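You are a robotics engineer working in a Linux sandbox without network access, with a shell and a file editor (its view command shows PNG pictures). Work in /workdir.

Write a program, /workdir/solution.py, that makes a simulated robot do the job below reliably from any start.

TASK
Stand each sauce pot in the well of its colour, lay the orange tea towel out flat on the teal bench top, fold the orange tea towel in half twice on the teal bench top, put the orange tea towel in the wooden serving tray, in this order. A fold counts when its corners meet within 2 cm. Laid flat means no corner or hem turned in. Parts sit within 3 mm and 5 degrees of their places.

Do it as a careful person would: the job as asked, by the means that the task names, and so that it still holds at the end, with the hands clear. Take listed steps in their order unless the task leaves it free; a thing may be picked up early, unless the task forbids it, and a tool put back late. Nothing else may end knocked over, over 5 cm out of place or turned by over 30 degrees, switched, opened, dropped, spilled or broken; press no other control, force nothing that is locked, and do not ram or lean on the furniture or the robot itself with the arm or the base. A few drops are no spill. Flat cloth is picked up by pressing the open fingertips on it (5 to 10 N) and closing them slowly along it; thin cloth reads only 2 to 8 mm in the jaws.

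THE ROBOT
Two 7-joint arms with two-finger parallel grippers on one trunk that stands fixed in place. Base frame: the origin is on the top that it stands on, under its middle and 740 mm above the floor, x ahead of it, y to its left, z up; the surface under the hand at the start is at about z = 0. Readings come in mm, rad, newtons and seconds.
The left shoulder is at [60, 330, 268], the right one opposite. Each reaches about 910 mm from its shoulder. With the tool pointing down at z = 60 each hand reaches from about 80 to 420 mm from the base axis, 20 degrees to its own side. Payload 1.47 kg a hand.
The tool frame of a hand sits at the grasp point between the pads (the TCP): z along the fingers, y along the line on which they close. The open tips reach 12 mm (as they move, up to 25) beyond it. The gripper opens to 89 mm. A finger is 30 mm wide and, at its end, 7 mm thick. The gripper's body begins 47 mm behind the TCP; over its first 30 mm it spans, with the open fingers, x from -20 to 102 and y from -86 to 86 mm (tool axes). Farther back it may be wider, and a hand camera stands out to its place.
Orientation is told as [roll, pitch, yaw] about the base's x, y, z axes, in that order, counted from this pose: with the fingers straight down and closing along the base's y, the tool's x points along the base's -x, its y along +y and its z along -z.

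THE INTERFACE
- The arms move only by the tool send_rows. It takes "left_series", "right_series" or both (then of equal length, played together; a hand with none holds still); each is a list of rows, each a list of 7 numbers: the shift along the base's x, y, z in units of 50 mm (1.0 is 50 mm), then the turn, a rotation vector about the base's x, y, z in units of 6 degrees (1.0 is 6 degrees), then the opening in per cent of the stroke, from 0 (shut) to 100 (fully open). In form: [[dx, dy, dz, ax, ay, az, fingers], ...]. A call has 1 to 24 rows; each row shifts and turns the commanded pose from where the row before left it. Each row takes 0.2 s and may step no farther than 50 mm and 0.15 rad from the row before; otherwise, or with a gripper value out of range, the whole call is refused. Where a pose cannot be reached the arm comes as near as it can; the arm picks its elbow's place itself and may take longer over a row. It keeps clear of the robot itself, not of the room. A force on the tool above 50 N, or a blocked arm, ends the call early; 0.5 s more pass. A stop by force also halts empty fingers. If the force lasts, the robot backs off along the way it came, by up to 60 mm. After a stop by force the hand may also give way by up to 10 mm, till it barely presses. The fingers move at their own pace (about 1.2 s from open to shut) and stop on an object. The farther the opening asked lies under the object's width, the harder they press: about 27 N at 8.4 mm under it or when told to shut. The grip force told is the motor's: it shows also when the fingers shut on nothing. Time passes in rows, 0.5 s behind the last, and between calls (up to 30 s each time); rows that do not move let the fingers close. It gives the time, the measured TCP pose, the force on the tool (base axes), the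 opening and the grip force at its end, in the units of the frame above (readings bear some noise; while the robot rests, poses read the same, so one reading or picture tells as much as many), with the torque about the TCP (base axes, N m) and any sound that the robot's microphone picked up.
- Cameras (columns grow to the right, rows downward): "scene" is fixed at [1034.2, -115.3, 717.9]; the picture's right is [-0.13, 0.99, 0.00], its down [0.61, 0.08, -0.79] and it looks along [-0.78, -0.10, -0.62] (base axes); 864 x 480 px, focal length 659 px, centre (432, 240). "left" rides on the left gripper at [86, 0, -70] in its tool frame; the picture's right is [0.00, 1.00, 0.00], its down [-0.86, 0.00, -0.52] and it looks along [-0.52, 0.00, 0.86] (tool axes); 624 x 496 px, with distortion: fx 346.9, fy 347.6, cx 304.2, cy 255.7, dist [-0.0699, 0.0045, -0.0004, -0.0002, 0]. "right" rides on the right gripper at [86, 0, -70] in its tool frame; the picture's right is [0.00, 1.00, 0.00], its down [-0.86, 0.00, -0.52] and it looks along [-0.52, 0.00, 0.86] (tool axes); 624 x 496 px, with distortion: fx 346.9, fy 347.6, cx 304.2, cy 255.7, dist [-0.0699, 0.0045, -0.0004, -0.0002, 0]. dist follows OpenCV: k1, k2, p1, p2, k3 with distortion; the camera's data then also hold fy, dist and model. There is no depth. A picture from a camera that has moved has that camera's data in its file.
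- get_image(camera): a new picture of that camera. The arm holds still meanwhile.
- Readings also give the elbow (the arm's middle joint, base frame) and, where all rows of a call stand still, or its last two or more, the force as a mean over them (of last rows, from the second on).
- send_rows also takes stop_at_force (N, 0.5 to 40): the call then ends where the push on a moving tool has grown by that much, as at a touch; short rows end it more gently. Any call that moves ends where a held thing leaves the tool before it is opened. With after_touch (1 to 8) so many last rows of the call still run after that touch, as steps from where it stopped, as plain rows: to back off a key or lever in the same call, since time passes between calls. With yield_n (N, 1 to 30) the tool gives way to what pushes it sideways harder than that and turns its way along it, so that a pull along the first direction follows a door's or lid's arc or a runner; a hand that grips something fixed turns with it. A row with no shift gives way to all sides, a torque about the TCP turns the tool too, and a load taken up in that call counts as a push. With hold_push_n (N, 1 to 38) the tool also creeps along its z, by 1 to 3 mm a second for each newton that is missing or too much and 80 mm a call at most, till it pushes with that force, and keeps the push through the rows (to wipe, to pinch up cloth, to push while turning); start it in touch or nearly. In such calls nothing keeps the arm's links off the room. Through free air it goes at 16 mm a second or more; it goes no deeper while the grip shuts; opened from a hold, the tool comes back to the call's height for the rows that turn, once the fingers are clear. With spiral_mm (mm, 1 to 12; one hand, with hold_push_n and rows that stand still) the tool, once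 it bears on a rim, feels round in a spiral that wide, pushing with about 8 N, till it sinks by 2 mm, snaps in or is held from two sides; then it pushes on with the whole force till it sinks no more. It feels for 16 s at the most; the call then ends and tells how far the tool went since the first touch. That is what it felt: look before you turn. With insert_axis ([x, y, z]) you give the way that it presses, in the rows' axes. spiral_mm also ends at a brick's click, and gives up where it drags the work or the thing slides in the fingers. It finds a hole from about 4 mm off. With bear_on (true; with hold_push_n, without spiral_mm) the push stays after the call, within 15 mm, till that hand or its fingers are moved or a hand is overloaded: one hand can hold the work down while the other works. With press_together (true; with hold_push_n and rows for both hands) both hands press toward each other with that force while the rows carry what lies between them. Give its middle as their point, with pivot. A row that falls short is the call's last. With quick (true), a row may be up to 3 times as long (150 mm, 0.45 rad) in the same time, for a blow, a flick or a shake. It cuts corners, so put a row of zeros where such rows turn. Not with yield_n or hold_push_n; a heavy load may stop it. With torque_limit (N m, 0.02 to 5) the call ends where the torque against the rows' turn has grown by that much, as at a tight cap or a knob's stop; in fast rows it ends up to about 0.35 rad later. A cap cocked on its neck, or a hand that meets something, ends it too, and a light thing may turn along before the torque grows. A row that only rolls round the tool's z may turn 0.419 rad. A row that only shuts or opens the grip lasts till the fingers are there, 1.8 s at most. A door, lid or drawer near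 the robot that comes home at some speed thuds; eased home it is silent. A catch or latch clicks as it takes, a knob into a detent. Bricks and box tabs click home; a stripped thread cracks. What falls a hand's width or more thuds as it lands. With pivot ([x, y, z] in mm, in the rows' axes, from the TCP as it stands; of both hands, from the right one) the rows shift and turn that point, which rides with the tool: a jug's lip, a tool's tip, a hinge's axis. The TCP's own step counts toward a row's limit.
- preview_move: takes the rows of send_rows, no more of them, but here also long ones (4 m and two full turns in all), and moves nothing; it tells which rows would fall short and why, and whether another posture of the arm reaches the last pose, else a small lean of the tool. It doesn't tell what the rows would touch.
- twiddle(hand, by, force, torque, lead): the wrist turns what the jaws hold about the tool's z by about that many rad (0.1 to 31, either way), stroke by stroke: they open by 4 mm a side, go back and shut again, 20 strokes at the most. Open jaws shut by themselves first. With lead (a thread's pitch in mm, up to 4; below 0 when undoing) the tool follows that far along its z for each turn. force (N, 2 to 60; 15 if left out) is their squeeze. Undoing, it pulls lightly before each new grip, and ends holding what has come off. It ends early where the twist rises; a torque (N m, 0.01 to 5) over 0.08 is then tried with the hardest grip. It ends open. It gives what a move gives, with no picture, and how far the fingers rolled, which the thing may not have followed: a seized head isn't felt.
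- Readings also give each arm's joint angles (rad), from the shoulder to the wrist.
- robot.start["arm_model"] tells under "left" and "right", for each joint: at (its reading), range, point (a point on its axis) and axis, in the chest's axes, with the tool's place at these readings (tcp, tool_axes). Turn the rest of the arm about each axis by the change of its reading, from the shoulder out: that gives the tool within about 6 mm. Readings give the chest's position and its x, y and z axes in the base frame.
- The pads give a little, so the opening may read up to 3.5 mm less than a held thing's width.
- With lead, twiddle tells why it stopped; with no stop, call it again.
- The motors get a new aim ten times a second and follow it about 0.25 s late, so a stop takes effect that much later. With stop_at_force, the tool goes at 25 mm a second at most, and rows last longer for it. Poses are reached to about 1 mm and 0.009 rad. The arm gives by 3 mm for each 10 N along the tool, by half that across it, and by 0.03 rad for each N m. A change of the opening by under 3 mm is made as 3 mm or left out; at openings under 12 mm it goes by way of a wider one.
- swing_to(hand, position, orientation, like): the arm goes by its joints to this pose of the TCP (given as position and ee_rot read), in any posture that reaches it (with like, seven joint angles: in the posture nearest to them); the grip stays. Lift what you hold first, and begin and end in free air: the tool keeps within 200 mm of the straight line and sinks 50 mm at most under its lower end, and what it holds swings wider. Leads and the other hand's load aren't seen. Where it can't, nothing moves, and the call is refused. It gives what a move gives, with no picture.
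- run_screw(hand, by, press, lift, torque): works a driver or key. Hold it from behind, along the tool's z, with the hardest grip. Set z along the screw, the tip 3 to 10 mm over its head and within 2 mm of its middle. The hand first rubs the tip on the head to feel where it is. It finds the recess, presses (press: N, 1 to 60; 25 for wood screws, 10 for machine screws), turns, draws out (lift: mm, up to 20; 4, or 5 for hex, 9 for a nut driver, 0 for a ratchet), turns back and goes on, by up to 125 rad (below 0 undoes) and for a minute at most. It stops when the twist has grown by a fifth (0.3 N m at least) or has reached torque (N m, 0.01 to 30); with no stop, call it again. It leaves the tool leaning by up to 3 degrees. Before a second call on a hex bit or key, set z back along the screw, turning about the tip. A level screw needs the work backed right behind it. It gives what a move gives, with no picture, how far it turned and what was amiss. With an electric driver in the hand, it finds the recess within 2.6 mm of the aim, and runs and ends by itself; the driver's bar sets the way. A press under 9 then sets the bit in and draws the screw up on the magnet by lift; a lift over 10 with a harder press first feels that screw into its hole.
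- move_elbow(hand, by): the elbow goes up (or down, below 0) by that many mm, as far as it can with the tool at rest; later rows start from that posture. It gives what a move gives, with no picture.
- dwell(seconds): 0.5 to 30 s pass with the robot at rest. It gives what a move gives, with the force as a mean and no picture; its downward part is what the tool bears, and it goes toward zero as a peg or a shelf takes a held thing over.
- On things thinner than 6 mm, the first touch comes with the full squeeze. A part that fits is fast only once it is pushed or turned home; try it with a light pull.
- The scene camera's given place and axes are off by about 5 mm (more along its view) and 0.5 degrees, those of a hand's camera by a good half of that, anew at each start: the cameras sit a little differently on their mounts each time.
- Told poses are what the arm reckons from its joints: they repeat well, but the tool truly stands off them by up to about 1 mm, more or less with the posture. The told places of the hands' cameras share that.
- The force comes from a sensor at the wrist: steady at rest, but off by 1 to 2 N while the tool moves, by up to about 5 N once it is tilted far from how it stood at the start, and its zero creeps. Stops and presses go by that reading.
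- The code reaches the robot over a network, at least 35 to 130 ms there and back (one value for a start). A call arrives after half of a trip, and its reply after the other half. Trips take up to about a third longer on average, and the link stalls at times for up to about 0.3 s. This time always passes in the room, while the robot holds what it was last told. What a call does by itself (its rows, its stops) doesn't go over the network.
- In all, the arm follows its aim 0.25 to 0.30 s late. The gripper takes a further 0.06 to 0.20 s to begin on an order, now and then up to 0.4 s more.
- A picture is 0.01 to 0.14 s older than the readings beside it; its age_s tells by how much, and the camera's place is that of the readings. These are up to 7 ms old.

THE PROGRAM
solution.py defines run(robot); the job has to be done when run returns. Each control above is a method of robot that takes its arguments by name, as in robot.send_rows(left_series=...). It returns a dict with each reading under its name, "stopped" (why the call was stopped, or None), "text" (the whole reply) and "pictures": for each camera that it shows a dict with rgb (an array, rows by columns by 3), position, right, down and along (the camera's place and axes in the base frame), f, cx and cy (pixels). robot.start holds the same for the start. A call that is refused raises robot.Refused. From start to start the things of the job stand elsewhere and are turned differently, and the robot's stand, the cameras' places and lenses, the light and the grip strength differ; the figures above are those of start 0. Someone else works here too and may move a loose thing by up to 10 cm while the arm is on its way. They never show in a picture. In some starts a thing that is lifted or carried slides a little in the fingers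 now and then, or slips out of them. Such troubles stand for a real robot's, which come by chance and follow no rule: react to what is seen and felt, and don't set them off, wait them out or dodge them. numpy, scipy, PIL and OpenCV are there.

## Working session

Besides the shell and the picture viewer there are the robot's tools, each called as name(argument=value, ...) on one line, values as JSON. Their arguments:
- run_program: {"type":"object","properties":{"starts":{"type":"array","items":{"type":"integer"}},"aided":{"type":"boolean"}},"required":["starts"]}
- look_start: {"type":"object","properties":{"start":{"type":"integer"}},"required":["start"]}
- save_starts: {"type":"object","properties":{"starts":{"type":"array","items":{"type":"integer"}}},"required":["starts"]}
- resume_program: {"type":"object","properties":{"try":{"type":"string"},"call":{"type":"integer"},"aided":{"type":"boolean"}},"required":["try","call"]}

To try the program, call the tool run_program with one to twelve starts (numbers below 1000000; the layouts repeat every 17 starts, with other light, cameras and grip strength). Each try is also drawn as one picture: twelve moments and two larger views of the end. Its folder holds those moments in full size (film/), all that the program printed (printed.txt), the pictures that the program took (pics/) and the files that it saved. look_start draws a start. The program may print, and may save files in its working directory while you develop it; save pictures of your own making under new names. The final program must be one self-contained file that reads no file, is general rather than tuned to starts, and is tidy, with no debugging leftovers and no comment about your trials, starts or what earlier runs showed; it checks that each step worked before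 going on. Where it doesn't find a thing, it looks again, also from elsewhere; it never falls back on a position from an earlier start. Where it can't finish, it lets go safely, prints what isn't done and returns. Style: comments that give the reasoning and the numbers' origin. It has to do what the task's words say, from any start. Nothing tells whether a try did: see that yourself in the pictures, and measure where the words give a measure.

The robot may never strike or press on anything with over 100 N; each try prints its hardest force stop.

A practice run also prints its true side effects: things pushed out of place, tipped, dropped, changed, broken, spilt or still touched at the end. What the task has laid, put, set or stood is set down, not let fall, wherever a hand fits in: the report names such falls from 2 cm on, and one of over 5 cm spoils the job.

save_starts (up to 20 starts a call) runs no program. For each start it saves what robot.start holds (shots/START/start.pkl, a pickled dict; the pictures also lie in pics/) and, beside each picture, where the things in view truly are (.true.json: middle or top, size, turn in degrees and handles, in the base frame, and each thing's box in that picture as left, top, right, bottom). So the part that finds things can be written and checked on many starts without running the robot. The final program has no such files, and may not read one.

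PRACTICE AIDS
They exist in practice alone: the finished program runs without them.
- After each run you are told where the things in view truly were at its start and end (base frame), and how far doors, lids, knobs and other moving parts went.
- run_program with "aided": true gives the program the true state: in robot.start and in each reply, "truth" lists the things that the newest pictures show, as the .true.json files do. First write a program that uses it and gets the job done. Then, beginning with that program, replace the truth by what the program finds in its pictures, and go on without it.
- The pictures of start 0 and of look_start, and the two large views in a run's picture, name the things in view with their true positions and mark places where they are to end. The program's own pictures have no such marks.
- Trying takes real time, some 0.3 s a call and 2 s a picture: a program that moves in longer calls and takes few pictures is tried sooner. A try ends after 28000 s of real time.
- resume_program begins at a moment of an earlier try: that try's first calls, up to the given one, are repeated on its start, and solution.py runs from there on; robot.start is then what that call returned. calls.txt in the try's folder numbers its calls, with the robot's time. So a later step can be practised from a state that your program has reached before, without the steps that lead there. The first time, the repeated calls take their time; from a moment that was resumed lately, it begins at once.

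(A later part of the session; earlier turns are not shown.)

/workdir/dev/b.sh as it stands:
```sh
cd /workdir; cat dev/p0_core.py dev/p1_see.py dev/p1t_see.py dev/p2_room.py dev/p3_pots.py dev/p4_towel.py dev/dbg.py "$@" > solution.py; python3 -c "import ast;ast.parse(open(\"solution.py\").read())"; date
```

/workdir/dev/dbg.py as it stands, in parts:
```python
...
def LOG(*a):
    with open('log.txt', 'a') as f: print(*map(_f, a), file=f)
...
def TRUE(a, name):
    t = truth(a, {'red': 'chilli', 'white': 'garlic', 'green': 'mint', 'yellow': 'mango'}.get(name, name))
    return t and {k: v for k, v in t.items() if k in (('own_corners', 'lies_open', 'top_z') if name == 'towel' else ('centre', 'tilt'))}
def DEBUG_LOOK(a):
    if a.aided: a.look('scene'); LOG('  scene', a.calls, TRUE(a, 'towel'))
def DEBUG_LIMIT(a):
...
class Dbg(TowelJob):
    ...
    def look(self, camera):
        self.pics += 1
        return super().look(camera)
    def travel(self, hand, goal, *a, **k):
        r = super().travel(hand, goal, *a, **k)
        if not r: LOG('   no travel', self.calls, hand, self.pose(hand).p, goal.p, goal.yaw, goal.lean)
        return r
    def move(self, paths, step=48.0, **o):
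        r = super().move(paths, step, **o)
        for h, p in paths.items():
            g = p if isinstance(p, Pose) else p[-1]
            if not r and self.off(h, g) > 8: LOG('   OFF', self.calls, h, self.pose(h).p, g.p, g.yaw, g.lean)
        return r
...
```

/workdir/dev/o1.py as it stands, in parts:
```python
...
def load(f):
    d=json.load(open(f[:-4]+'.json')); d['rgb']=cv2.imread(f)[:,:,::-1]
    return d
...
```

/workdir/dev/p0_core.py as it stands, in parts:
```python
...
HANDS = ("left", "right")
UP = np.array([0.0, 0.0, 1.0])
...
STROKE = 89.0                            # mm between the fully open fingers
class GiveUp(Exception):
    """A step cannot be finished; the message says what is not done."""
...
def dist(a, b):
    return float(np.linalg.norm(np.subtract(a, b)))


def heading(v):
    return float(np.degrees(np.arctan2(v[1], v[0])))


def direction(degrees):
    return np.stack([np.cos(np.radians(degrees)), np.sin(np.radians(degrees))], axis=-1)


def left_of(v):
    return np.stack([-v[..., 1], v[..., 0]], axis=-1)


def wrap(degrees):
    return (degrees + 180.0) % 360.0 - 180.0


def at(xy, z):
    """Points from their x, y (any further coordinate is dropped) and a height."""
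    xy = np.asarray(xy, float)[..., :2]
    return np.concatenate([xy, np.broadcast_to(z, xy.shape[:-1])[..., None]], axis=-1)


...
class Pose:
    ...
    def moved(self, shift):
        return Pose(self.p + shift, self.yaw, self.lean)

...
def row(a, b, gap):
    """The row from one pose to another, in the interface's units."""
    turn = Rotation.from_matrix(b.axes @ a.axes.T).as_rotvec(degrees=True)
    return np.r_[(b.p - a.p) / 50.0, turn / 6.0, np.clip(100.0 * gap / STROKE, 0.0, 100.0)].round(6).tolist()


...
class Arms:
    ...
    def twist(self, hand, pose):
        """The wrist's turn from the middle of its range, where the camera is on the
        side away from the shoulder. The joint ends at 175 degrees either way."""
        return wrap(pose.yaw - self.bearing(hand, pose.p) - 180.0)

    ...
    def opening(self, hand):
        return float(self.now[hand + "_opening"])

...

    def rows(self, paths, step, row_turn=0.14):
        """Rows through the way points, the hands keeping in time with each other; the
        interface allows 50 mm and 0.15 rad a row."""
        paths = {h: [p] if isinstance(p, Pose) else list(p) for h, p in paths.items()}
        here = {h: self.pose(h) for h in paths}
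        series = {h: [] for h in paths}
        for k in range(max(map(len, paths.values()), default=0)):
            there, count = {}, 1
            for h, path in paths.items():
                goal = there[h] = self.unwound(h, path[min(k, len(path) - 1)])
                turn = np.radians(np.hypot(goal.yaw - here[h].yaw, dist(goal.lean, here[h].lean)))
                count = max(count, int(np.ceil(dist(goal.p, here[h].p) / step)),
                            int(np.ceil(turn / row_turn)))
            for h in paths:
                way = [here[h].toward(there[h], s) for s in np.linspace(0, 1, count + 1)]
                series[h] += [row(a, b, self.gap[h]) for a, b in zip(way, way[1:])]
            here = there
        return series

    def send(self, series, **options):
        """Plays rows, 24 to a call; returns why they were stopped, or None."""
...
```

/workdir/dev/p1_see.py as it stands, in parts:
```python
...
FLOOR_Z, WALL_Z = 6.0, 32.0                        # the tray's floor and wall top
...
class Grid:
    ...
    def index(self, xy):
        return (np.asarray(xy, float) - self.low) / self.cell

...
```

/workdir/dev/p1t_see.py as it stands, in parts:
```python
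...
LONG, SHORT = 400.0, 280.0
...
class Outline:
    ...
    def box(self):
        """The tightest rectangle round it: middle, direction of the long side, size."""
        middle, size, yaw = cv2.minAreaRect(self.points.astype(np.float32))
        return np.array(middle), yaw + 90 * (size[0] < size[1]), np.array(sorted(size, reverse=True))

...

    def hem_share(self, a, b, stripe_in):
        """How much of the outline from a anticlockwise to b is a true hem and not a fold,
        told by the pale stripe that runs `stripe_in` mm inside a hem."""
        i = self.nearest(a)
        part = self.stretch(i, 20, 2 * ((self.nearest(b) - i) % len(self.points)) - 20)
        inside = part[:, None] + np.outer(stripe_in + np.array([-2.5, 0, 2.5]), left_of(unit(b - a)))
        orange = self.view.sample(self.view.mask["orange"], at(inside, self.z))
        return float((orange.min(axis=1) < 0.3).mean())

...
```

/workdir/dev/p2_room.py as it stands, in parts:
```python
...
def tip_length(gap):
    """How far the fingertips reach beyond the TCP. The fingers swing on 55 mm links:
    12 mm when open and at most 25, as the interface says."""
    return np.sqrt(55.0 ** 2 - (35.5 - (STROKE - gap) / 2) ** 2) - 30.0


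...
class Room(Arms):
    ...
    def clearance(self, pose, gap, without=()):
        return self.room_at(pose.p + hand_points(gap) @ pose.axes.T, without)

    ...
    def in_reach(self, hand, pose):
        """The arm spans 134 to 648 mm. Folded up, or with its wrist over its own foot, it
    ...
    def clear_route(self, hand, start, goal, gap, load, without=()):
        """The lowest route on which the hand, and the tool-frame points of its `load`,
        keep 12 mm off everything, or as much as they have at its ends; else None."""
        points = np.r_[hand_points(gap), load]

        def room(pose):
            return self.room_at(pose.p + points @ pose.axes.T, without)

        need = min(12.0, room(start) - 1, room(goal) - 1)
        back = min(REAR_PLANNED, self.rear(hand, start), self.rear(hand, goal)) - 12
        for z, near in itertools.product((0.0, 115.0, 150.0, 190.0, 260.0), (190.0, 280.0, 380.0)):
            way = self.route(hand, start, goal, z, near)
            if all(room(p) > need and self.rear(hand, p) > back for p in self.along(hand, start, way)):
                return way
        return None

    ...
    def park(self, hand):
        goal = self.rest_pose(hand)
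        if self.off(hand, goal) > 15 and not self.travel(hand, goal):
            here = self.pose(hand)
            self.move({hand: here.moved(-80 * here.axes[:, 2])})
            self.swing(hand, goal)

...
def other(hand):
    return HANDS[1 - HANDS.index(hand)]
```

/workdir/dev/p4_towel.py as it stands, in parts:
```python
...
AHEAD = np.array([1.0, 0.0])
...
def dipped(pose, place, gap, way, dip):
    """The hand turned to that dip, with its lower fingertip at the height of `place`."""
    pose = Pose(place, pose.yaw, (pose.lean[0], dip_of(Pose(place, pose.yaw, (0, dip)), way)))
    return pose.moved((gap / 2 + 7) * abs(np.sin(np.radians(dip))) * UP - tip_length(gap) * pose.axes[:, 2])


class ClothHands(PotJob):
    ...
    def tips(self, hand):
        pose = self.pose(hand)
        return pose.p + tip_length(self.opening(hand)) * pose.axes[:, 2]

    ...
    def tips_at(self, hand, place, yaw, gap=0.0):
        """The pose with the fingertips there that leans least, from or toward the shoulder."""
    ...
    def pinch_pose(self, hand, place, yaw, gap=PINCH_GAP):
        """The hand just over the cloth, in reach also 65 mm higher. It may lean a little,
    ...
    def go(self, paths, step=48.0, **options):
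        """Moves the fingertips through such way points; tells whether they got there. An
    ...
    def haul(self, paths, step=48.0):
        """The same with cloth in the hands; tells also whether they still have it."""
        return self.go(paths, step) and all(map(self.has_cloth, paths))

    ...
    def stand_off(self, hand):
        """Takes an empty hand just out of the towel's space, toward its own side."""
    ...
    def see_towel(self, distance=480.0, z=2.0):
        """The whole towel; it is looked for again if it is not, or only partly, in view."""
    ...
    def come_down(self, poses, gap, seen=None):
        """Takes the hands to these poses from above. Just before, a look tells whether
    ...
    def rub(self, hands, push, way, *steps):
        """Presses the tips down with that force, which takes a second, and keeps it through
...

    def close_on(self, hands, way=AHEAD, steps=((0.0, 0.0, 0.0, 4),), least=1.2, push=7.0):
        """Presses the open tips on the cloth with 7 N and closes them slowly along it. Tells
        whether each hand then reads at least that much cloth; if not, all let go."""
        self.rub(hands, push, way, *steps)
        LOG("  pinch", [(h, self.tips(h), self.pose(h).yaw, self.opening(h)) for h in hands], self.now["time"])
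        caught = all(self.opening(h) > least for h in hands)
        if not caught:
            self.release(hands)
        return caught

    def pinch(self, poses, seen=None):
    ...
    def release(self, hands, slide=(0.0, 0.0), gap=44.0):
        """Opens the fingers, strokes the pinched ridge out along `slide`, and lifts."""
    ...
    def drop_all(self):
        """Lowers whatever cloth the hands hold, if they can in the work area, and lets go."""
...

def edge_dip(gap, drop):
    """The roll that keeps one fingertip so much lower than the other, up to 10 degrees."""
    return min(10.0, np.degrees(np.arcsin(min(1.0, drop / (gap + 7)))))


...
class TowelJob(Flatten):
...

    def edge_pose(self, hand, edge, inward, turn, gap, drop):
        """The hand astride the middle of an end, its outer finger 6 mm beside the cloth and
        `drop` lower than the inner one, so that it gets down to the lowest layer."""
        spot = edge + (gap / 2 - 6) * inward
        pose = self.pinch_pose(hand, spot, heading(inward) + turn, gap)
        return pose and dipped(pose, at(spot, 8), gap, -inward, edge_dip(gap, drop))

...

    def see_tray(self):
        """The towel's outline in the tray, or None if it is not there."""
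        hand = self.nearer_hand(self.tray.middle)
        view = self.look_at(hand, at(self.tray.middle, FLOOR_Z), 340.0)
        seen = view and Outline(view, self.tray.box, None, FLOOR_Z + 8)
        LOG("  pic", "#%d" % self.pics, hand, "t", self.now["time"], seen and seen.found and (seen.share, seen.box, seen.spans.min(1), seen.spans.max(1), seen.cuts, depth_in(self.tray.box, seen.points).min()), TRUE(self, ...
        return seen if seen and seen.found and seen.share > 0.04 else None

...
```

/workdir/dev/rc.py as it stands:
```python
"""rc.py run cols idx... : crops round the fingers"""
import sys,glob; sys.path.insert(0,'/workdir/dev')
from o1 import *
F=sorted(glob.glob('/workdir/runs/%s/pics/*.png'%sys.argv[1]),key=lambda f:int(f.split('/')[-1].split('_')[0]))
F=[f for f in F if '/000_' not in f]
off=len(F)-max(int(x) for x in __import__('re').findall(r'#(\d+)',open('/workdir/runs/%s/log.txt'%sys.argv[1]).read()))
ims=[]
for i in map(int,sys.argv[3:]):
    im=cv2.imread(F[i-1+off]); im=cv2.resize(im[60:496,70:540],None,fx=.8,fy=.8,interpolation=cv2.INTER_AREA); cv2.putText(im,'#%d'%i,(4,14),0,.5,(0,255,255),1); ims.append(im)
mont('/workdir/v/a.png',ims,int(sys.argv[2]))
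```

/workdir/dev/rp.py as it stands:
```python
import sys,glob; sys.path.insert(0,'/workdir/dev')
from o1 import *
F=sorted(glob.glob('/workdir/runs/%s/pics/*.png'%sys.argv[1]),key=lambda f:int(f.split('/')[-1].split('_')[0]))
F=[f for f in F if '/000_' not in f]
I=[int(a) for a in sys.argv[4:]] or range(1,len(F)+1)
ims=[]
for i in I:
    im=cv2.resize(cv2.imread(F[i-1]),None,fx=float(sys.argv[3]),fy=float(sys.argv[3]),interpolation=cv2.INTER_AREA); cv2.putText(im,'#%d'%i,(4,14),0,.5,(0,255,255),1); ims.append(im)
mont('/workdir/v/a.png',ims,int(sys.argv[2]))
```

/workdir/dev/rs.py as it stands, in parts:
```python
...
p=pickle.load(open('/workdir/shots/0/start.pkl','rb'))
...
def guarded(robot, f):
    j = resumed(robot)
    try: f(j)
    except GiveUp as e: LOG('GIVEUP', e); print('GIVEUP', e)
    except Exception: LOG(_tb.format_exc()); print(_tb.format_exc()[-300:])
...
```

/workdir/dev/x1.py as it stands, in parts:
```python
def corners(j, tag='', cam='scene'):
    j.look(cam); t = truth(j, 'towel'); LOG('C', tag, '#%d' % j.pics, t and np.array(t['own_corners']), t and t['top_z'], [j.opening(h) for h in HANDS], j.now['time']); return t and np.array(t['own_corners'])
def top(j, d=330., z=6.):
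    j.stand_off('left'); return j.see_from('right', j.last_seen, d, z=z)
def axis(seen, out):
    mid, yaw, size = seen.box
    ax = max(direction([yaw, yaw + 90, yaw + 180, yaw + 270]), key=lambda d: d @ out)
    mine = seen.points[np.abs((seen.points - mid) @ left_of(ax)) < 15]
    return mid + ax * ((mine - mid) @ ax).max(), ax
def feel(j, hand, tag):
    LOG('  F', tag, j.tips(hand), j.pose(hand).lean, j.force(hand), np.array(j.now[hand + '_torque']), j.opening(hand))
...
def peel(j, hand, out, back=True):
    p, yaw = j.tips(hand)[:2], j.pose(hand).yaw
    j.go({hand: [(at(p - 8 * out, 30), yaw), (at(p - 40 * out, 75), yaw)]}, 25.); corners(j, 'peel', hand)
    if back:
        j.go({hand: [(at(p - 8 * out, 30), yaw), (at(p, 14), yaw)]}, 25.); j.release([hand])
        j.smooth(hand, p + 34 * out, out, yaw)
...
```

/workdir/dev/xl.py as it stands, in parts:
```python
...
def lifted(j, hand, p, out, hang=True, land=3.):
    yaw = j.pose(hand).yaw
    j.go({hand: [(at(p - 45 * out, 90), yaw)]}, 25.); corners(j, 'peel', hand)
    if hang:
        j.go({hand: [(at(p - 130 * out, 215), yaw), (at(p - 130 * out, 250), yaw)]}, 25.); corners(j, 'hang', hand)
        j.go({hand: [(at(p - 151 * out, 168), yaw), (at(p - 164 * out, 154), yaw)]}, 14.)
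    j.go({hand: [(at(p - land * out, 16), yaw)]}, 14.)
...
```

```bash
cd /workdir; python3 - <<'E'
s=open('dev/p4_towel.py').read()
a=s.index('    def edge_pose(self'); b=s.index('    def see_tray(self)')
new='''    def edge_pose(self, hand, edge, inward, turn, layers):
        """The hand astride the middle of an end, its outer finger 6 mm beside the cloth and
        lower than the inner one by the cloth's thickness."""
        spot, drop = edge + (EDGE_GAP / 2 - 6) * inward, layers * THICKNESS
        pose = self.pinch_pose(hand, spot, heading(inward) + turn, EDGE_GAP)
        return pose and dipped(pose, at(spot, 8 + drop), EDGE_GAP, -inward, edge_dip(EDGE_GAP, drop))

    def pinch_edge(self, hand, pose, inward, layers, seen):
        """The hand slides as it closes, so that the inner finger pins all layers while the
        outer one sweeps them up. The lowest layer slips away unless both fingers press hard,
        and they share the push only within half a millimetre of roll. So the hand closes in
        steps, and each time the torque tells how to roll for three quarters on the inner one."""
        if not self.come_down({hand: pose}, EDGE_GAP, seen):
            return False
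        here, gap, drop = self.pose(hand), EDGE_GAP, layers * THICKNESS
        self.send({hand: [row(here, here, gap)] * 2})
        free = self.wrench(hand)

        def stance():
            return dipped(here, at((EDGE_GAP - gap) / 2 * inward, 0), gap, -inward, edge_dip(gap, drop))

        last = stance()
        stopped = self.send({hand: [row(last, last, gap)] * 7}, hold_push_n=EDGE_PUSH)
        trace = []
        for attempt in range(14):
            force, torque = self.wrench(hand) - free
            moment = 1000 * torque[:2] @ left_of(-inward) * -1 + tip_length(gap) * force[:2] @ inward
            excess = np.clip(moment / max(force[2], 3.0) / (gap / 2 + 3.5), -1.3, 1.3) + 0.5
            trace.append('%.0f/%.2f:%.2f(%.0f)' % (self.opening(hand), drop, excess, force[2]))
            if stopped or gap < 16:
                break
            drop = max(0.0, drop - 0.35 * excess)
            gap -= 5.0 * (gap < EDGE_GAP or abs(excess) < 0.4 or attempt > 6)
            self.gap[hand], rows, last = gap, [row(last, stance(), gap)], stance()
            stopped = self.send({hand: rows + [row(last, last, gap)] * 3}, hold_push_n=EDGE_PUSH)
        LOG("  balance", " ".join(trace))
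        return self.close_on([hand], -inward, [(-gap / 2, 0.0, edge_dip(gap, drop), 3)], push=EDGE_PUSH)

    def fold_across(self, seen):
        """Takes the lead's end of the strip over to the other end, on a flat arc. The 38 mm
        curled up in the fingers spring open when they let go, and the end then comes to
        lie 54 mm past where they were."""
        middle, yaw, size = seen.box
        way = -direction(yaw) * np.sign(direction(yaw) @ self.side)
        edge, far = seen.end(-way), seen.end(way)
        start, end = edge + 38 * way, far - 54 * way
        radius = dist(start, end) / 2
        arc = [at(start + radius * (1 - x) * way, 16 + 0.75 * radius * z) for x, z in direction(np.arange(20.0, 181.0, 20.0))]
        plans = []
        for hand, turn in itertools.product(HANDS, (90, -90)):
            take = self.edge_pose(hand, edge, way, turn, 2)
            poses = [take and self.tips_at(hand, p, take.yaw) for p in arc]
            if all(poses):
                plans.append((sum(np.linalg.norm(p.lean) + abs(self.twist(hand, p)) / 20 for p in poses), hand, take))
        if not plans:
            raise GiveUp("no hand reaches both ends of the towel to fold it")
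        _, hand, take = min(plans, key=lambda p: p[0])
        self.stand_off(other(hand))
        if self.pinch_edge(hand, take, way, 2, seen) and self.haul({hand: [(p, take.yaw) for p in arc]}, 25.0):
            DEBUG_LOOK(self, hand)
            self.release([hand])
            DEBUG_LOOK(self, hand)
            self.last_seen = far - LONG / 4 * way
            for aside in (0.0, 45.0):
                self.smooth(hand, far + aside * left_of(way) * np.sign(left_of(way) @ AHEAD), way, take.yaw)
                DEBUG_LOOK(self, hand)

    def smooth(self, hand, end, way, yaw, z=0.0):
        """Unrolls an end that has stayed curled. The hand opens as it moves toward it, so that
        one finger pins the cloth while the other, a little higher, strokes to the end."""
        spot = end - 92 * way
        pose = self.pinch_pose(hand, spot, yaw, STROKE - 3)
        if pose and self.come_down({hand: dipped(pose, at(spot, z + 12), 0.0, way, -1.0)}, 0.0):
            self.rub([hand], 6.0, way, (43.0, 86.0, -1.0, 10))
            self.release([hand])

    def put_in_tray(self, seen):
        """Held by the middle of its last crease, the folded towel hangs 160 mm and its layers
        stay together. It is laid along the tray, which is 30 mm longer than it. Tells whether
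        it was lifted."""
        middle, yaw, size = seen.box
        inward = -direction(yaw) * np.sign(direction(yaw) @ self.side)
        edge = seen.end(-inward)
        up = [at(edge + run * inward, z) for run, z in ((85, 90), (180, 215), (180, 270))]
        plans = []
        for hand, sign, turn in itertools.product(HANDS, (-1, 1), (90, -90)):
            way = sign * direction(self.tray.yaw)
            take, yaw = self.edge_pose(hand, edge, inward, turn, 4), heading(-way) + turn
            end = self.tray.middle + 70 * way
            down = [at(end - run * way, FLOOR_Z + z) for run, z in ((165, 265), (165, 185), (152, 155), (0, 14))]
            poses = [take and self.tips_at(hand, p, y) for path, y in ((up, take and take.yaw), (down, yaw)) for p in path]
            if all(poses) and self.clearance(poses[-1].moved(25 * UP), EDGE_GAP) > 0:
                leans = [np.linalg.norm(p.lean) for p in [take] + poses]
                swing = abs(self.twist(hand, poses[3]) - self.twist(hand, take))
                plans.append((2 * (leans[0] + leans[-1]) + np.mean(leans) + 8 * (sign > 0) + swing / 20, hand, take, yaw, down))
        if not plans:
            raise GiveUp("no hand reaches both the towel and the tray")
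        _, hand, take, yaw, down = min(plans, key=lambda p: p[0])
        LOG("TRAY", hand, edge, take.yaw, yaw, down[-1], _, self.now["time"])
        self.park(other(hand))
        if not self.pinch_edge(hand, take, inward, 4, seen):
            return False
        if self.haul({hand: [(p, take.yaw) for p in up]}, 25.0):
            DEBUG_LOOK(self)
            self.load[hand] = np.array(list(itertools.product((-75, 75), (0,), (60, 130, 195))), float)
            over = self.travel(hand, self.tips_at(hand, down[0], yaw), 30.0)
            self.load[hand] = np.zeros((0, 3))
            DEBUG_LOOK(self)
            if over and self.haul({hand: [(p, yaw) for p in down[1:]]}, 14.0):
                DEBUG_LOOK(self, hand)
                self.release([hand])
        return True

'''
s=s[:a]+new+s[b:]
s=s.replace('''def edge_dip(gap, drop):''','''# For taking an end of folded cloth. A layer under the fingers is this thick, by the roll
# at which they share a push.
EDGE_GAP, EDGE_PUSH, THICKNESS = 44.0, 18.0, 0.75


def edge_dip(gap, drop):''')
s=s.replace("moment = 1000 * torque[:2] @ left_of(-inward) * -1 + tip_length","moment = 1000 * torque[:2] @ left_of(inward) + tip_length")
open('dev/p4_towel.py','w').write(s)
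s=open('dev/p1t_see.py').read()
s=s.replace('''    def hem_share(self''','''    def end(self, way):
        """The middle of the side of its rectangle that faces `way`, on the cloth's edge."""
        middle = self.box[0]
        near = np.abs((self.points - middle) @ left_of(way)) < 15
        return middle + ((self.points[near] - middle) @ way).max() * way

    def hem_share(self''')
open('dev/p1t_see.py','w').write(s)
s=open('dev/p0_core.py').read()
s=s.replace('''    def rows(self, paths''','''    def wrench(self, hand):
        return np.array([self.now[hand + "_contact_force"], self.now[hand + "_torque"]], float)

    def rows(self, paths''')
open('dev/p0_core.py','w').write(s)
s=open('dev/p2_room.py').read()
s=s.replace("(0.0, 115.0, 150.0, 190.0, 260.0)","(0.0, 115.0, 150.0, 190.0, 260.0, 330.0)")
open('dev/p2_room.py','w').write(s)
s=open('dev/dbg.py').read()
s=s.replace('''def DEBUG_LOOK(a):
    if a.aided: a.look('scene'); LOG('  scene', a.calls, TRUE(a, 'towel'))''','''def DEBUG_LOOK(a, cam='scene'):
    if a.aided: a.look(cam); LOG('  scene', '#%d' % a.pics, a.calls, TRUE(a, 'towel'), [a.opening(h) for h in HANDS])''')
open('dev/dbg.py','w').write(s)
E
python3 - <<'E'
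import numpy as np
out=np.array([0,1.]); print(np.cross([0,1,0],[0,0,1]), np.array([-(-out)[1],(-out)[0]]))
E
cat dev/xm.py > dev/x1.py; cat >> dev/x1.py <<'E'
def exp(j):
    j.last_seen = j.middle
    j.fold_across(j.see_towel(460., 5.))
    j.put_in_tray(j.see_towel(330., 8.))
    j.drop_all(); j.see_tray()
def run(robot): guarded(robot, exp)
E
python3 dev/rs.py dev/x1.py 033_start35:510
```

```text
[1 0 0] [ 1. -0.]
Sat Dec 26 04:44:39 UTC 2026
033_start35 ['320', '510.1', 's', 'get_image']
```

resume_program(try="033_start35", call=320, aided=true)

```text
start 35: the program ran to its end; ended at 605 s after 59 calls; force stops 0; side effects: none; picture: runs/038_start35/film.png
truly, at the start (base frame, mm): wooden serving tray middle [299.0, 352.0, 16.0], turned -164.0 degrees; chilli sauce pot middle [142.0, -191.0, 30.0], turned -109.0 degrees; garlic sauce pot middle [49.0, 97.0, 30.0], turned -7.0 degrees; mint sauce pot middle [134.0, 53.0, 30.0], turned 180.0 degrees; mango sauce pot middle [367.0, 42.0, 30.0], turned 150.0 degrees; orange tea towel middle [406.0, -228.0, 25.0], its own corners [[474.0, -292.0, 16.0], [384.0, -271.0, 1.0], [428.0, -193.0, 27.0], [475.0, -288.0, 44.0]], 19% lying open; teal bench top top [200.0, 100.0, 0.0], turned 90.0 degrees; serving tray top [290.0, 381.0, 6.0], turned -164.0 degrees
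truly, at the end (base frame, mm): wooden serving tray middle [299.0, 351.0, 16.0], turned -164.0 degrees; chilli sauce pot middle [403.0, 251.0, 36.0], turned 38.0 degrees; garlic sauce pot middle [358.0, 238.0, 36.0], turned -22.0 degrees; mint sauce pot middle [311.0, 224.0, 36.0], turned -129.0 degrees; mango sauce pot middle [264.0, 211.0, 36.0], turned -161.0 degrees; orange tea towel middle [361.0, -261.0, 17.0], its own corners [[401.0, -252.0, 1.0], [426.0, -250.0, 3.0], [411.0, -232.0, 1.0], [391.0, -249.0, 2.0]], 17% lying open; teal bench top top [200.0, 100.0, 0.0], turned 90.0 degrees; serving tray top [290.0, 381.0, 6.0], turned -164.0 degrees
```

```bash
cd /workdir; cut -c1-260 runs/038_start35/log.txt; python3 dev/rp.py 038_start35 4 0.6
```

```text
area 1 [365,-248] 19.6 0.109
  pic #1 right t 510 (0.503 ([353,-247] 90.2 [402,150]) [396,141] [402,143] [1.73,4.04,1.19,3.48] 1) {15 [[414,-46,1],[415,-441,1],[419,-447,2],[418,-56,1]] 0.5}
  balance 46/1.50:0.18(19) 41/1.44:0.21(17) 36/1.36:0.13(18) 30/1.32:0.38(19) 25/1.18:0.01(16) 19/1.18:-0.58(18) 14/1.38:-0.41(18)
  pinch ((right [360,-412,1] 180 6.5)) 533
  scene #3 16 {40 [[415,-46,1],[402,-114,17],[407,-114,17],[418,-53,3]] 0.26} (39.7 2.7)
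   OFF 18 right [348,-98,101] [353,-95,108] 180 [0.0,0.0]
  scene #4 19 {30 [[415,-47,1],[414,-58,15],[411,-40,21],[418,-53,2]] 0.26} (39.7 43.5)
  scene #5 25 {93 [[415,-31,1],[391,-23,53],[418,-16,3],[419,-37,2]] 0.26} (39.7 86.1)
  scene #6 31 {24 [[409,-2,1],[427,-1,9],[412,13,3],[414,-8,2]] 0.28} (39.7 86.1)
  pic #7 right t 562 (0.266 ([356,-92] 92 [209,157]) [203,142] [209,155] [2.5,17.1,20.1,0.4] 1) {24 [[409,-2,1],[427,-1,9],[412,13,3],[414,-8,2]] 0.28}
TRAY left [360,-195] 182 197 [310,321,20] 29.2 562
  balance 46/3.00:-0.28(19) 41/3.10:-0.03(19) 36/3.11:-0.04(18) 30/3.12:-0.19(19) 26/3.19:-0.02(18) 20/3.20:-0.27(19) 15/3.29:-0.24(18)
  pinch ((left [360,-167,2] 182 11.1)) 588
   OFF 52 left [352,-6,280] [354,-15,294] 182 [0.0,0.0]
  pic #9 left t 605 False {66 [[401,-252,1],[426,-250,3],[411,-232,1],[391,-249,2]] 0.17}
```

View /workdir/v/a.png

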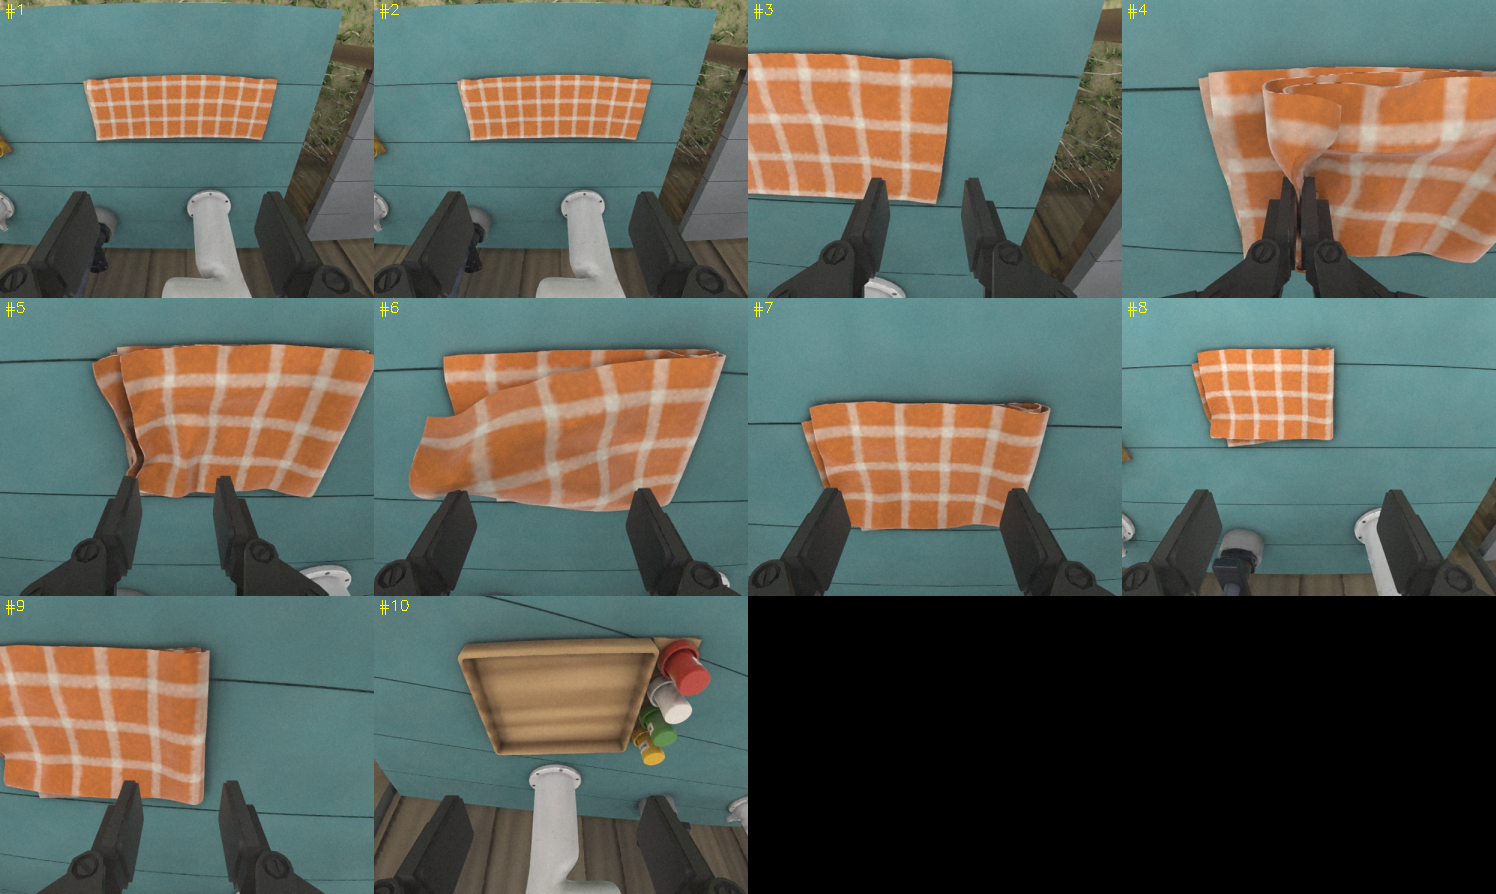

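```bash
cd /workdir; python3 - <<'E'
s=open('dev/p4_towel.py').read()
s=s.replace('''        caught = all(self.opening(h) > least for h in hands)
        if not caught:
            self.release(hands)
        return caught
''','''        # Rows count from the arm's aim, which under a push lies up to 0.7 mm a newton too deep.
        self.move({h: self.pose(h).moved(0.8 * push * UP) for h in hands})
        caught = all(map(self.has_cloth, hands))
        if not caught:
            self.release(hands)
        return caught
''')
s=s.replace('''least=1.2, push=7.0):
        """Presses the open tips on the cloth with 7 N and closes them slowly along it. Tells
        whether each hand then reads at least that much cloth; if not, all let go."""''','''push=7.0):
        """Presses the open tips on the cloth and closes them slowly along it. Tells whether
        each hand then has cloth; if not, all let go."""''')
a=s.index('    def fold_across(self'); b=s.index('    def smooth(self')
s=s[:a]+'''    def fold_across(self, seen):
        """Takes the lead's end of the strip over to the other end, on a flat arc. The hand
        leans back as it lands, or the 38 mm in its fingers would stay bent upward."""
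        way = -direction(seen.box[1]) * np.sign(direction(seen.box[1]) @ self.side)
        edge, far = seen.end(-way), seen.end(way)
        start, end = edge + 38 * way, far - LAND * way
        radius = dist(start, end) / 2
        turns = np.arange(20.0, 181.0, 20.0)
        arc = [at(start + radius * (1 - x) * way, 9 + 0.75 * radius * z) for x, z in direction(turns)]
        plans = []
        for hand, turn, lean in itertools.product(HANDS, (90, -90), (LEAN, 30.0, 20.0)):
            take = self.edge_pose(hand, edge, way, turn, 2)
            poses = [take and self.tips_at(hand, p, take.yaw) for p in arc]
            poses = [p and dipped(p, place, 0.0, way, lean * max(t - 90, 0) / 90) if t > 90 else p for p, place, t in zip(poses, arc, turns)]
            if all(p and self.in_reach(hand, p) and self.clearance(p, 30.0) > 12 for p in poses):
                cost = np.mean([abs(p.lean[0]) + abs(self.twist(hand, p)) / 20 for p in poses]) + np.linalg.norm(poses[0].lean)
                plans.append((cost - 2 * lean, hand, take, poses, lean))
        if not plans:
            raise GiveUp("no hand reaches both ends of the towel to fold it")
        _, hand, take, poses, lean = min(plans, key=lambda p: p[0])
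        LOG("FOLD", hand, edge, far, take.yaw, lean, self.now["time"])
        self.stand_off(other(hand))
        if self.pinch_edge(hand, take, way, 2, seen) and not self.move({hand: poses}, 25.0):
            DEBUG_LOOK(self, hand)
            self.last_seen = far - LONG / 4 * way
            self.gap[hand] = 26.0
            for run, z in ((0, 9), (45, 14), (60, 70)):
                self.move({hand: dipped(poses[-1], at(end + run * way, z), 26.0, way, lean)}, 12.0 if z < 20 else 30.0)
                DEBUG_LOOK(self, hand)

'''+s[b:]
s=s.replace("EDGE_GAP, EDGE_PUSH, THICKNESS = 44.0, 18.0, 0.75","EDGE_GAP, EDGE_PUSH, THICKNESS = 44.0, 18.0, 0.75\nLAND, LEAN = 44.0, 42.0")
open('dev/p4_towel.py','w').write(s)
E
grep -n "least" dev/p4_towel.py | grep -i close_on; python3 dev/rs.py dev/x1.py 033_start35:510
```

```text
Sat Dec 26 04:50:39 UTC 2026
033_start35 ['320', '510.1', 's', 'get_image']
```

resume_program(try="033_start35", call=320, aided=true)

```text
start 35: the program ran to its end; ended at 600 s after 62 calls; force stops 0; side effects: none; picture: runs/039_start35/film.png
truly, at the start (base frame, mm): wooden serving tray middle [299.0, 352.0, 16.0], turned -164.0 degrees; chilli sauce pot middle [142.0, -191.0, 30.0], turned -109.0 degrees; garlic sauce pot middle [49.0, 97.0, 30.0], turned -7.0 degrees; mint sauce pot middle [134.0, 53.0, 30.0], turned 180.0 degrees; mango sauce pot middle [367.0, 42.0, 30.0], turned 150.0 degrees; orange tea towel middle [406.0, -228.0, 25.0], its own corners [[474.0, -292.0, 16.0], [384.0, -271.0, 1.0], [428.0, -193.0, 27.0], [475.0, -288.0, 44.0]], 19% lying open; teal bench top top [200.0, 100.0, 0.0], turned 90.0 degrees; serving tray top [290.0, 381.0, 6.0], turned -164.0 degrees
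truly, at the end (base frame, mm): wooden serving tray middle [299.0, 351.0, 16.0], turned -164.0 degrees; chilli sauce pot middle [403.0, 251.0, 36.0], turned 38.0 degrees; garlic sauce pot middle [358.0, 238.0, 36.0], turned -22.0 degrees; mint sauce pot middle [311.0, 224.0, 36.0], turned -129.0 degrees; mango sauce pot middle [264.0, 211.0, 36.0], turned -161.0 degrees; orange tea towel middle [282.0, 379.0, 16.0], its own corners [[249.0, 415.0, 7.0], [285.0, 466.0, 8.0], [243.0, 458.0, 7.0], [252.0, 435.0, 7.0]], 24% lying open; teal bench top top [200.0, 100.0, 0.0], turned 90.0 degrees; serving tray top [290.0, 381.0, 6.0], turned -164.0 degrees
```

```bash
cd /workdir; cut -c1-260 runs/039_start35/log.txt; python3 dev/rp.py 039_start35 4 0.6 3 4 5 6 7 8 9 10 11 12 13
```

```text
area 1 [365,-248] 19.6 0.109
  pic #1 right t 510 (0.503 ([353,-247] 90.2 [402,150]) [396,141] [402,143] [1.64,4.03,1.2,3.45] 1) {15 [[414,-46,1],[415,-441,1],[419,-447,2],[418,-56,1]] 0.5}
FOLD right [354,-447] [352,-48] 180 42 510
  balance 45/1.50:0.33(18) 41/1.38:0.26(18) 36/1.29:0.10(16) 30/1.26:0.03(17) 25/1.25:-0.37(18) 20/1.38:-0.32(18) 14/1.49:-0.72(18)
  pinch ((right [359,-411,2] 180 3.2)) 531
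   OFF 15 right [354,-409,32] [358,-413,40] 180 [-0.57,-3.67]
  scene #3 17 {45 [[413,-47,1],[352,-169,6],[409,-109,15],[417,-54,2]] 0.27} (39.7 2.7)
  scene #4 19 {44 [[413,-47,1],[350,-170,6],[409,-105,24],[417,-54,2]] 0.27} (39.7 25.9)
   OFF 20 right [352,-75,41] [352,-30,46] 180 [0.0,42.0]
  scene #5 21 {44 [[413,-47,1],[350,-170,6],[409,-105,24],[417,-54,2]] 0.27} (39.7 25.9)
   OFF 22 right [352,-75,41] [352,-15,102] 180 [0.0,42.0]
  scene #6 23 {44 [[413,-47,1],[350,-170,6],[409,-105,24],[417,-54,2]] 0.27} (39.7 25.9)
  pic #7 right t 547 (0.252 ([351,-150] 91.2 [212,145]) [198,138] [211,143] [7.1,4.1,1.1,3.5] 1) {29 [[413,-47,1],[347,-166,6],[412,-50,17],[417,-54,2]] 0.27}
TRAY left [353,-252] 181 197 [310,321,20] 29.3 547
   swivel right 5.82 5.02 0.61
  balance 46/3.00:-0.14(19) 40/3.05:0.03(19) 36/3.04:-0.19(18) 30/3.11:0.01(18) 26/3.10:-0.08(17) 20/3.13:0.19(19) 15/3.06:-0.14(17)
  pinch ((left [356,-220,2] 181 6.8)) 578
   OFF 49 left [354,-218,29] [356,-224,41] 181 [-0.6,-8.3]
  scene #9 51 {299 [[354,-86,74],[389,-57,114],[362,-67,87],[355,-83,88]] 0.07} (4.3 88.8)
  scene #10 54 {313 [[231,430,79],[256,461,111],[226,450,94],[228,438,96]] 0.09} (4.3 88.8)
  scene #11 57 {49 [[249,415,7],[286,466,9],[243,458,7],[252,435,7]] 0.21} (4.3 88.8)
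  pic #12 left t 600 (0.207 ([273,382] 120 [204,148]) [165,85] [203,147] [20.3,18.8,50.5,14.3] 1.6) {47 [[249,415,7],[285,466,8],[243,458,7],[252,435,7]] 0.24}
```

View /workdir/v/a.png

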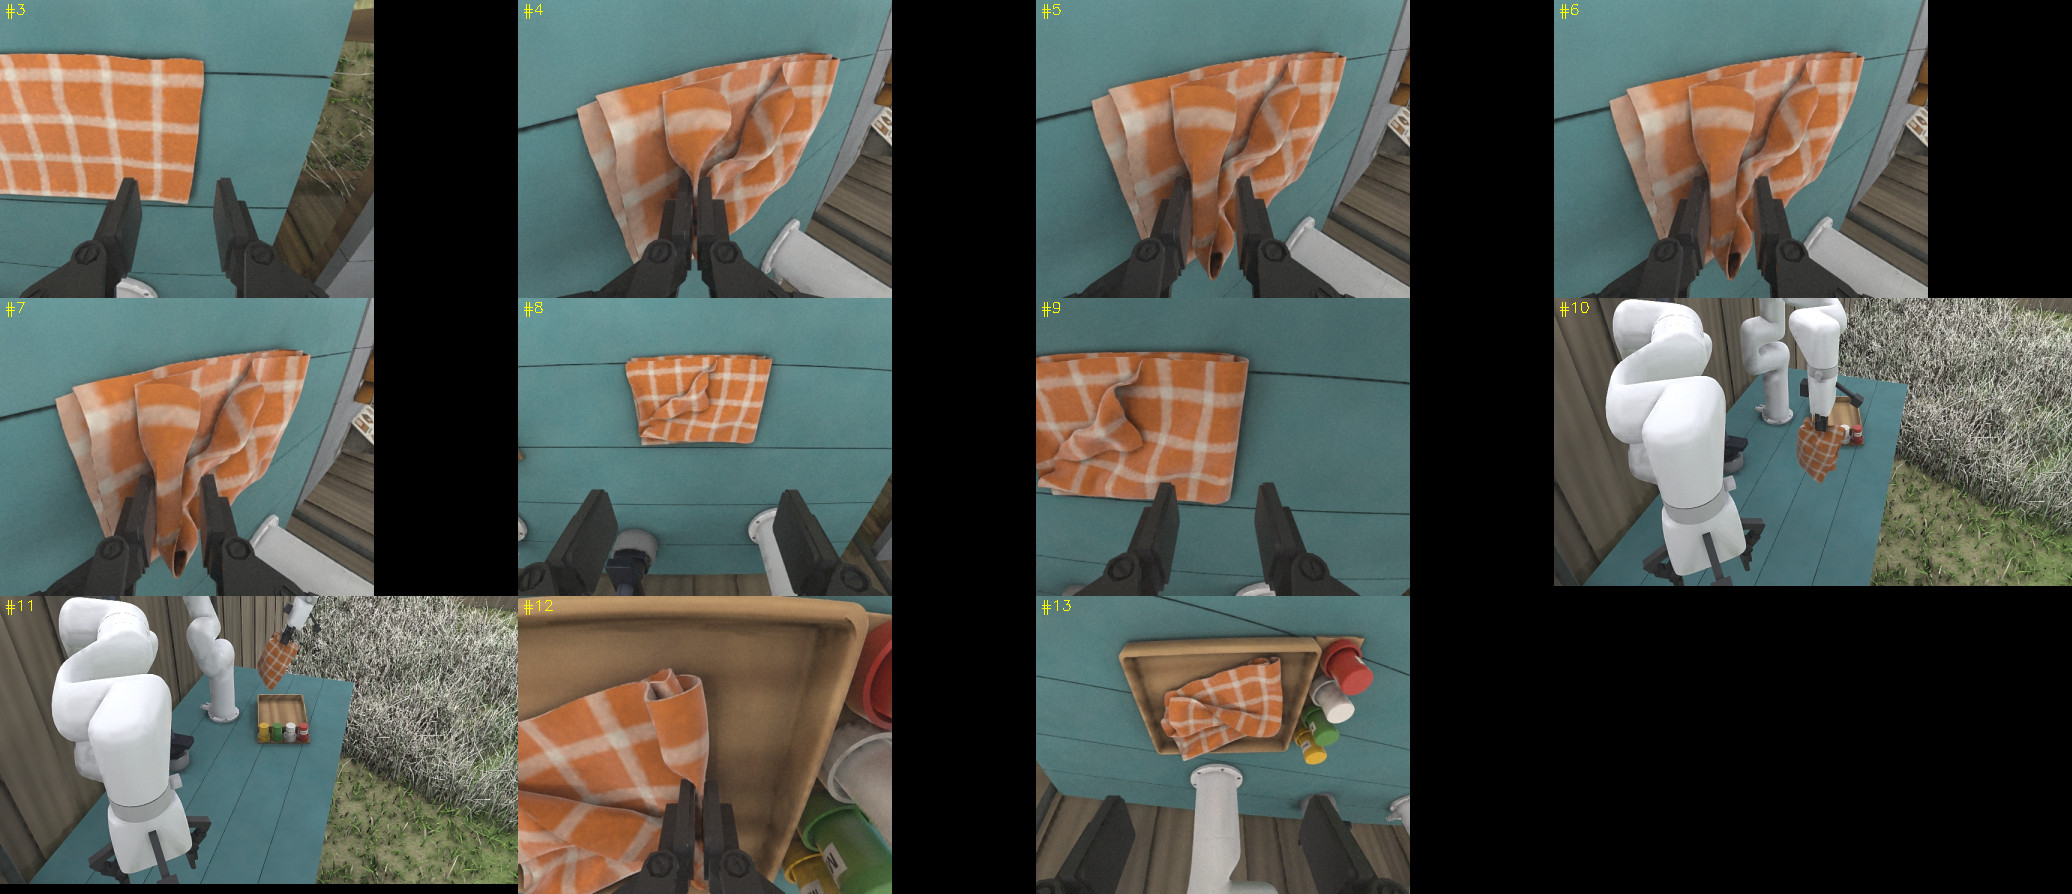

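```bash
cd /workdir; cat >> dev/xm.py <<'E'
def dpinch(j, hand, edge, out, gap, draw, layers=2, push=18., beside=5., aim=-0.5, pics=(), stepmm=5.):
    yaw = 180 + wrap(2 * (heading(out) + 90)) / 2; drop = layers * 0.75
    spot = edge - (gap / 2 - beside - draw) * out
    LOG('DP', hand, edge, dict(gap=gap, draw=draw, push=push))
    d0 = drop - 1.2 if draw else drop
    pose = dipped(j.pinch_pose(hand, spot, yaw, gap), at(spot, 8 + drop), gap, out, edge_dip(gap, d0))
    j.come_down({hand: pose}, gap)
    here = j.pose(hand); j.send({hand: [row(here, here, gap)] * 2})
    free = j.wrench(hand)
    def shape(g, d, run): return dipped(here, at(((g - gap) / 2 - run) * out, 0), g, out, edge_dip(g, d))
    def balance(g):
        f, t = j.wrench(hand) - free
        return (1000 * t @ np.cross(at(out, 0), UP) - tip_length(g) * f[:2] @ out) / max(f[2], 2.) / (g / 2 + 3.5), f[2]
    last = shape(gap, d0, 0); g = gap; trace = []
    if draw:
        way = [shape(gap, d0, r) for r in [0] * 6 + list(np.linspace(0, draw, 4))]
        j.send({hand: [row(a, b, g) for a, b in zip(way, way[1:])]}, hold_push_n=6.); last = way[-1]
    new = shape(g, drop, draw)
    j.send({hand: [row(last, new, g)] + [row(new, new, g)] * 6}, hold_push_n=push); last = new
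    for n in range(40):
        b, fz = balance(g); trace.append('%.0f/%.2f:%.2f(%.0f)' % (j.opening(hand), drop, b, fz))
        if n in pics: corners(j, 'g%.0f' % g, hand)
        drop = float(np.clip(drop - 0.35 * (np.clip(b, -1.3, 1.3) - aim), 0., 9.))
        if g < 16: break
        if g < gap or abs(b - aim) < 0.4 or n > 8: g -= stepmm
        new = shape(g, drop, draw); j.gap[hand] = g
        j.send({hand: [row(last, new, g)] + [row(new, new, g)] * 3}, hold_push_n=push); last = new
    LOG('  ', ' '.join(trace))
    j.rub([hand], push, out, (-j.gap[hand] / 2, 0., edge_dip(j.gap[hand], drop), 3))
    feel(j, hand, 'shut'); j.move({hand: j.pose(hand).moved(14 * UP)})
E
cat > dev/mk1.sh <<'E'
cd /workdir; cat dev/xm.py > dev/x1.py; cat >> dev/x1.py <<F
def exp(j):
    Y = np.array([0, 1.]); j.last_seen = j.middle
    for hand, out in (('right', -Y), ('left', Y)):
        seen = top(j, 460.); j.stand_off(other(hand))
        edge, out = axis(seen, out)
        dpinch(j, hand, edge, out, $1); p, yaw = j.tips(hand)[:2], j.pose(hand).yaw
        peel(j, hand, out, False)
        j.go({hand: [(at(p - 8 * out, 30), yaw), (at(p, 12), yaw)]}, 25.); j.release([hand])
    top(j, 460.)
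def run(robot): guarded(robot, exp)
F
python3 dev/rs.py dev/x1.py 033_start35:510
E
sh dev/mk1.sh "49., 13., pics=(0, 3, 6)"
```

```text
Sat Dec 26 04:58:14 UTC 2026
033_start35 ['320', '510.1', 's', 'get_image']
```

resume_program(try="033_start35", call=320, aided=true)

```text
start 35: the program ran to its end; ended at 619 s after 77 calls; force stops 1, the hardest at 50 N; side effects: none; picture: runs/040_start35/film.png
truly, at the start (base frame, mm): wooden serving tray middle [299.0, 352.0, 16.0], turned -164.0 degrees; chilli sauce pot middle [142.0, -191.0, 30.0], turned -109.0 degrees; garlic sauce pot middle [49.0, 97.0, 30.0], turned -7.0 degrees; mint sauce pot middle [134.0, 53.0, 30.0], turned 180.0 degrees; mango sauce pot middle [367.0, 42.0, 30.0], turned 150.0 degrees; orange tea towel middle [406.0, -228.0, 25.0], its own corners [[474.0, -292.0, 16.0], [384.0, -271.0, 1.0], [428.0, -193.0, 27.0], [475.0, -288.0, 44.0]], 19% lying open; teal bench top top [200.0, 100.0, 0.0], turned 90.0 degrees; serving tray top [290.0, 381.0, 6.0], turned -164.0 degrees
truly, at the end (base frame, mm): wooden serving tray middle [299.0, 351.0, 16.0], turned -164.0 degrees; chilli sauce pot middle [403.0, 251.0, 36.0], turned 38.0 degrees; garlic sauce pot middle [358.0, 238.0, 36.0], turned -22.0 degrees; mint sauce pot middle [311.0, 224.0, 36.0], turned -129.0 degrees; mango sauce pot middle [264.0, 211.0, 36.0], turned -161.0 degrees; orange tea towel middle [357.0, -252.0, 4.0], its own corners [[400.0, -54.0, 4.0], [422.0, -437.0, 1.0], [385.0, -439.0, 8.0], [400.0, -78.0, 4.0]], 49% lying open; teal bench top top [200.0, 100.0, 0.0], turned 90.0 degrees
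```

```bash
cd /workdir; tail -n +3 runs/040_start35/log.txt | cut -c1-230 ; python3 dev/rc.py 040_start35 4 2 3 4 5 7 8 9 10
```

```text
DP right [355,-447] {49 13 18}
C g49 #2 [[414,-46,1],[416,-435,1],[420,-441,2],[418,-56,1]] 14 (39.7 52.1) 523
C g49 #3 [[414,-46,1],[416,-435,1],[420,-441,2],[418,-56,1]] 14 (39.7 52.1) 528
C g49 #4 [[414,-46,1],[416,-436,1],[420,-442,2],[418,-56,1]] 14 (39.7 52.1) 532
   STOP 24 stopped in row 3 (right hand): the force on the tool passed its limit at 50 N (the readings are from after the
   52/1.50:0.17(18) 52/1.27:0.14(18) 52/1.04:0.03(18) 52/0.86:0.10(18) 52/0.64:0.14(18) 52/0.42:0.20(18) 52/0.18:0.26(19) 52/0.00:0.26(18) 52/0.00:0.28(18) 52/0.00:0.30(18) 47/0.00:0.50(20) 42/0.00:0.45(19) 34/0.00:-1.41(3) 31/0.2
  F shut [364,-413,2] [-0.97,-0.63] [-1.0,-5.7,21.8] [-0.02,0.18,0.02] 2.7
   OFF 30 right [359,-410,30] [364,-413,40] 180 [-0.97,-0.63]
C peel #5 [[413,-50,1],[420,-432,1],[393,-411,65],[416,-60,1]] 95 (39.7 1.9) 553
  pic #6 right t 559 (0.483 ([354,-249] 92.1 [401,144]) [387,135] [397,144] [1.4,3.5,2.9,5.8] 1) {26 [[413,-50,1],[422,-437,1],[385,-439,9],[416,-60,1]] 0.51}
DP left [347,-52] {49 13 18}
C g49 #7 [[412,-58,1],[422,-437,1],[385,-439,9],[416,-68,2]] 26 (51.3 39.7) 575
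C g49 #8 [[412,-58,1],[422,-437,1],[385,-439,9],[416,-68,2]] 26 (52.4 39.7) 580
C g49 #9 [[412,-58,1],[422,-437,1],[385,-439,9],[416,-68,2]] 26 (52.4 39.7) 584
   51/1.50:0.74(18) 51/1.07:0.72(18) 52/0.64:0.65(19) 52/0.24:0.43(19) 52/0.00:0.24(18) 52/0.00:0.23(18) 52/0.00:0.25(18) 52/0.00:0.30(18) 52/0.00:0.26(18) 52/0.00:0.35(18) 47/0.00:0.66(18) 42/0.00:0.71(17) 37/0.00:0.56(19) 31/0.0
  F shut [353,-99,2] [-0.17,0.11] [-0.9,5.6,22.0] [0.05,0.05,0.0] 4.3
   OFF 67 left [349,-96,28] [353,-99,40] 182 [-0.17,0.11]
C peel #10 [[384,-116,94],[422,-437,1],[385,-439,8],[388,-122,78]] 97 (3.2 39.7) 606
  pic #11 right t 618 (0.463 ([356,-253] 91.6 [393,147]) [371,129] [385,146] [1.9,12.1,3.0,5.2] 1) {25 [[400,-54,4],[422,-437,1],[385,-439,8],[400,-78,4]] 0.49}
```

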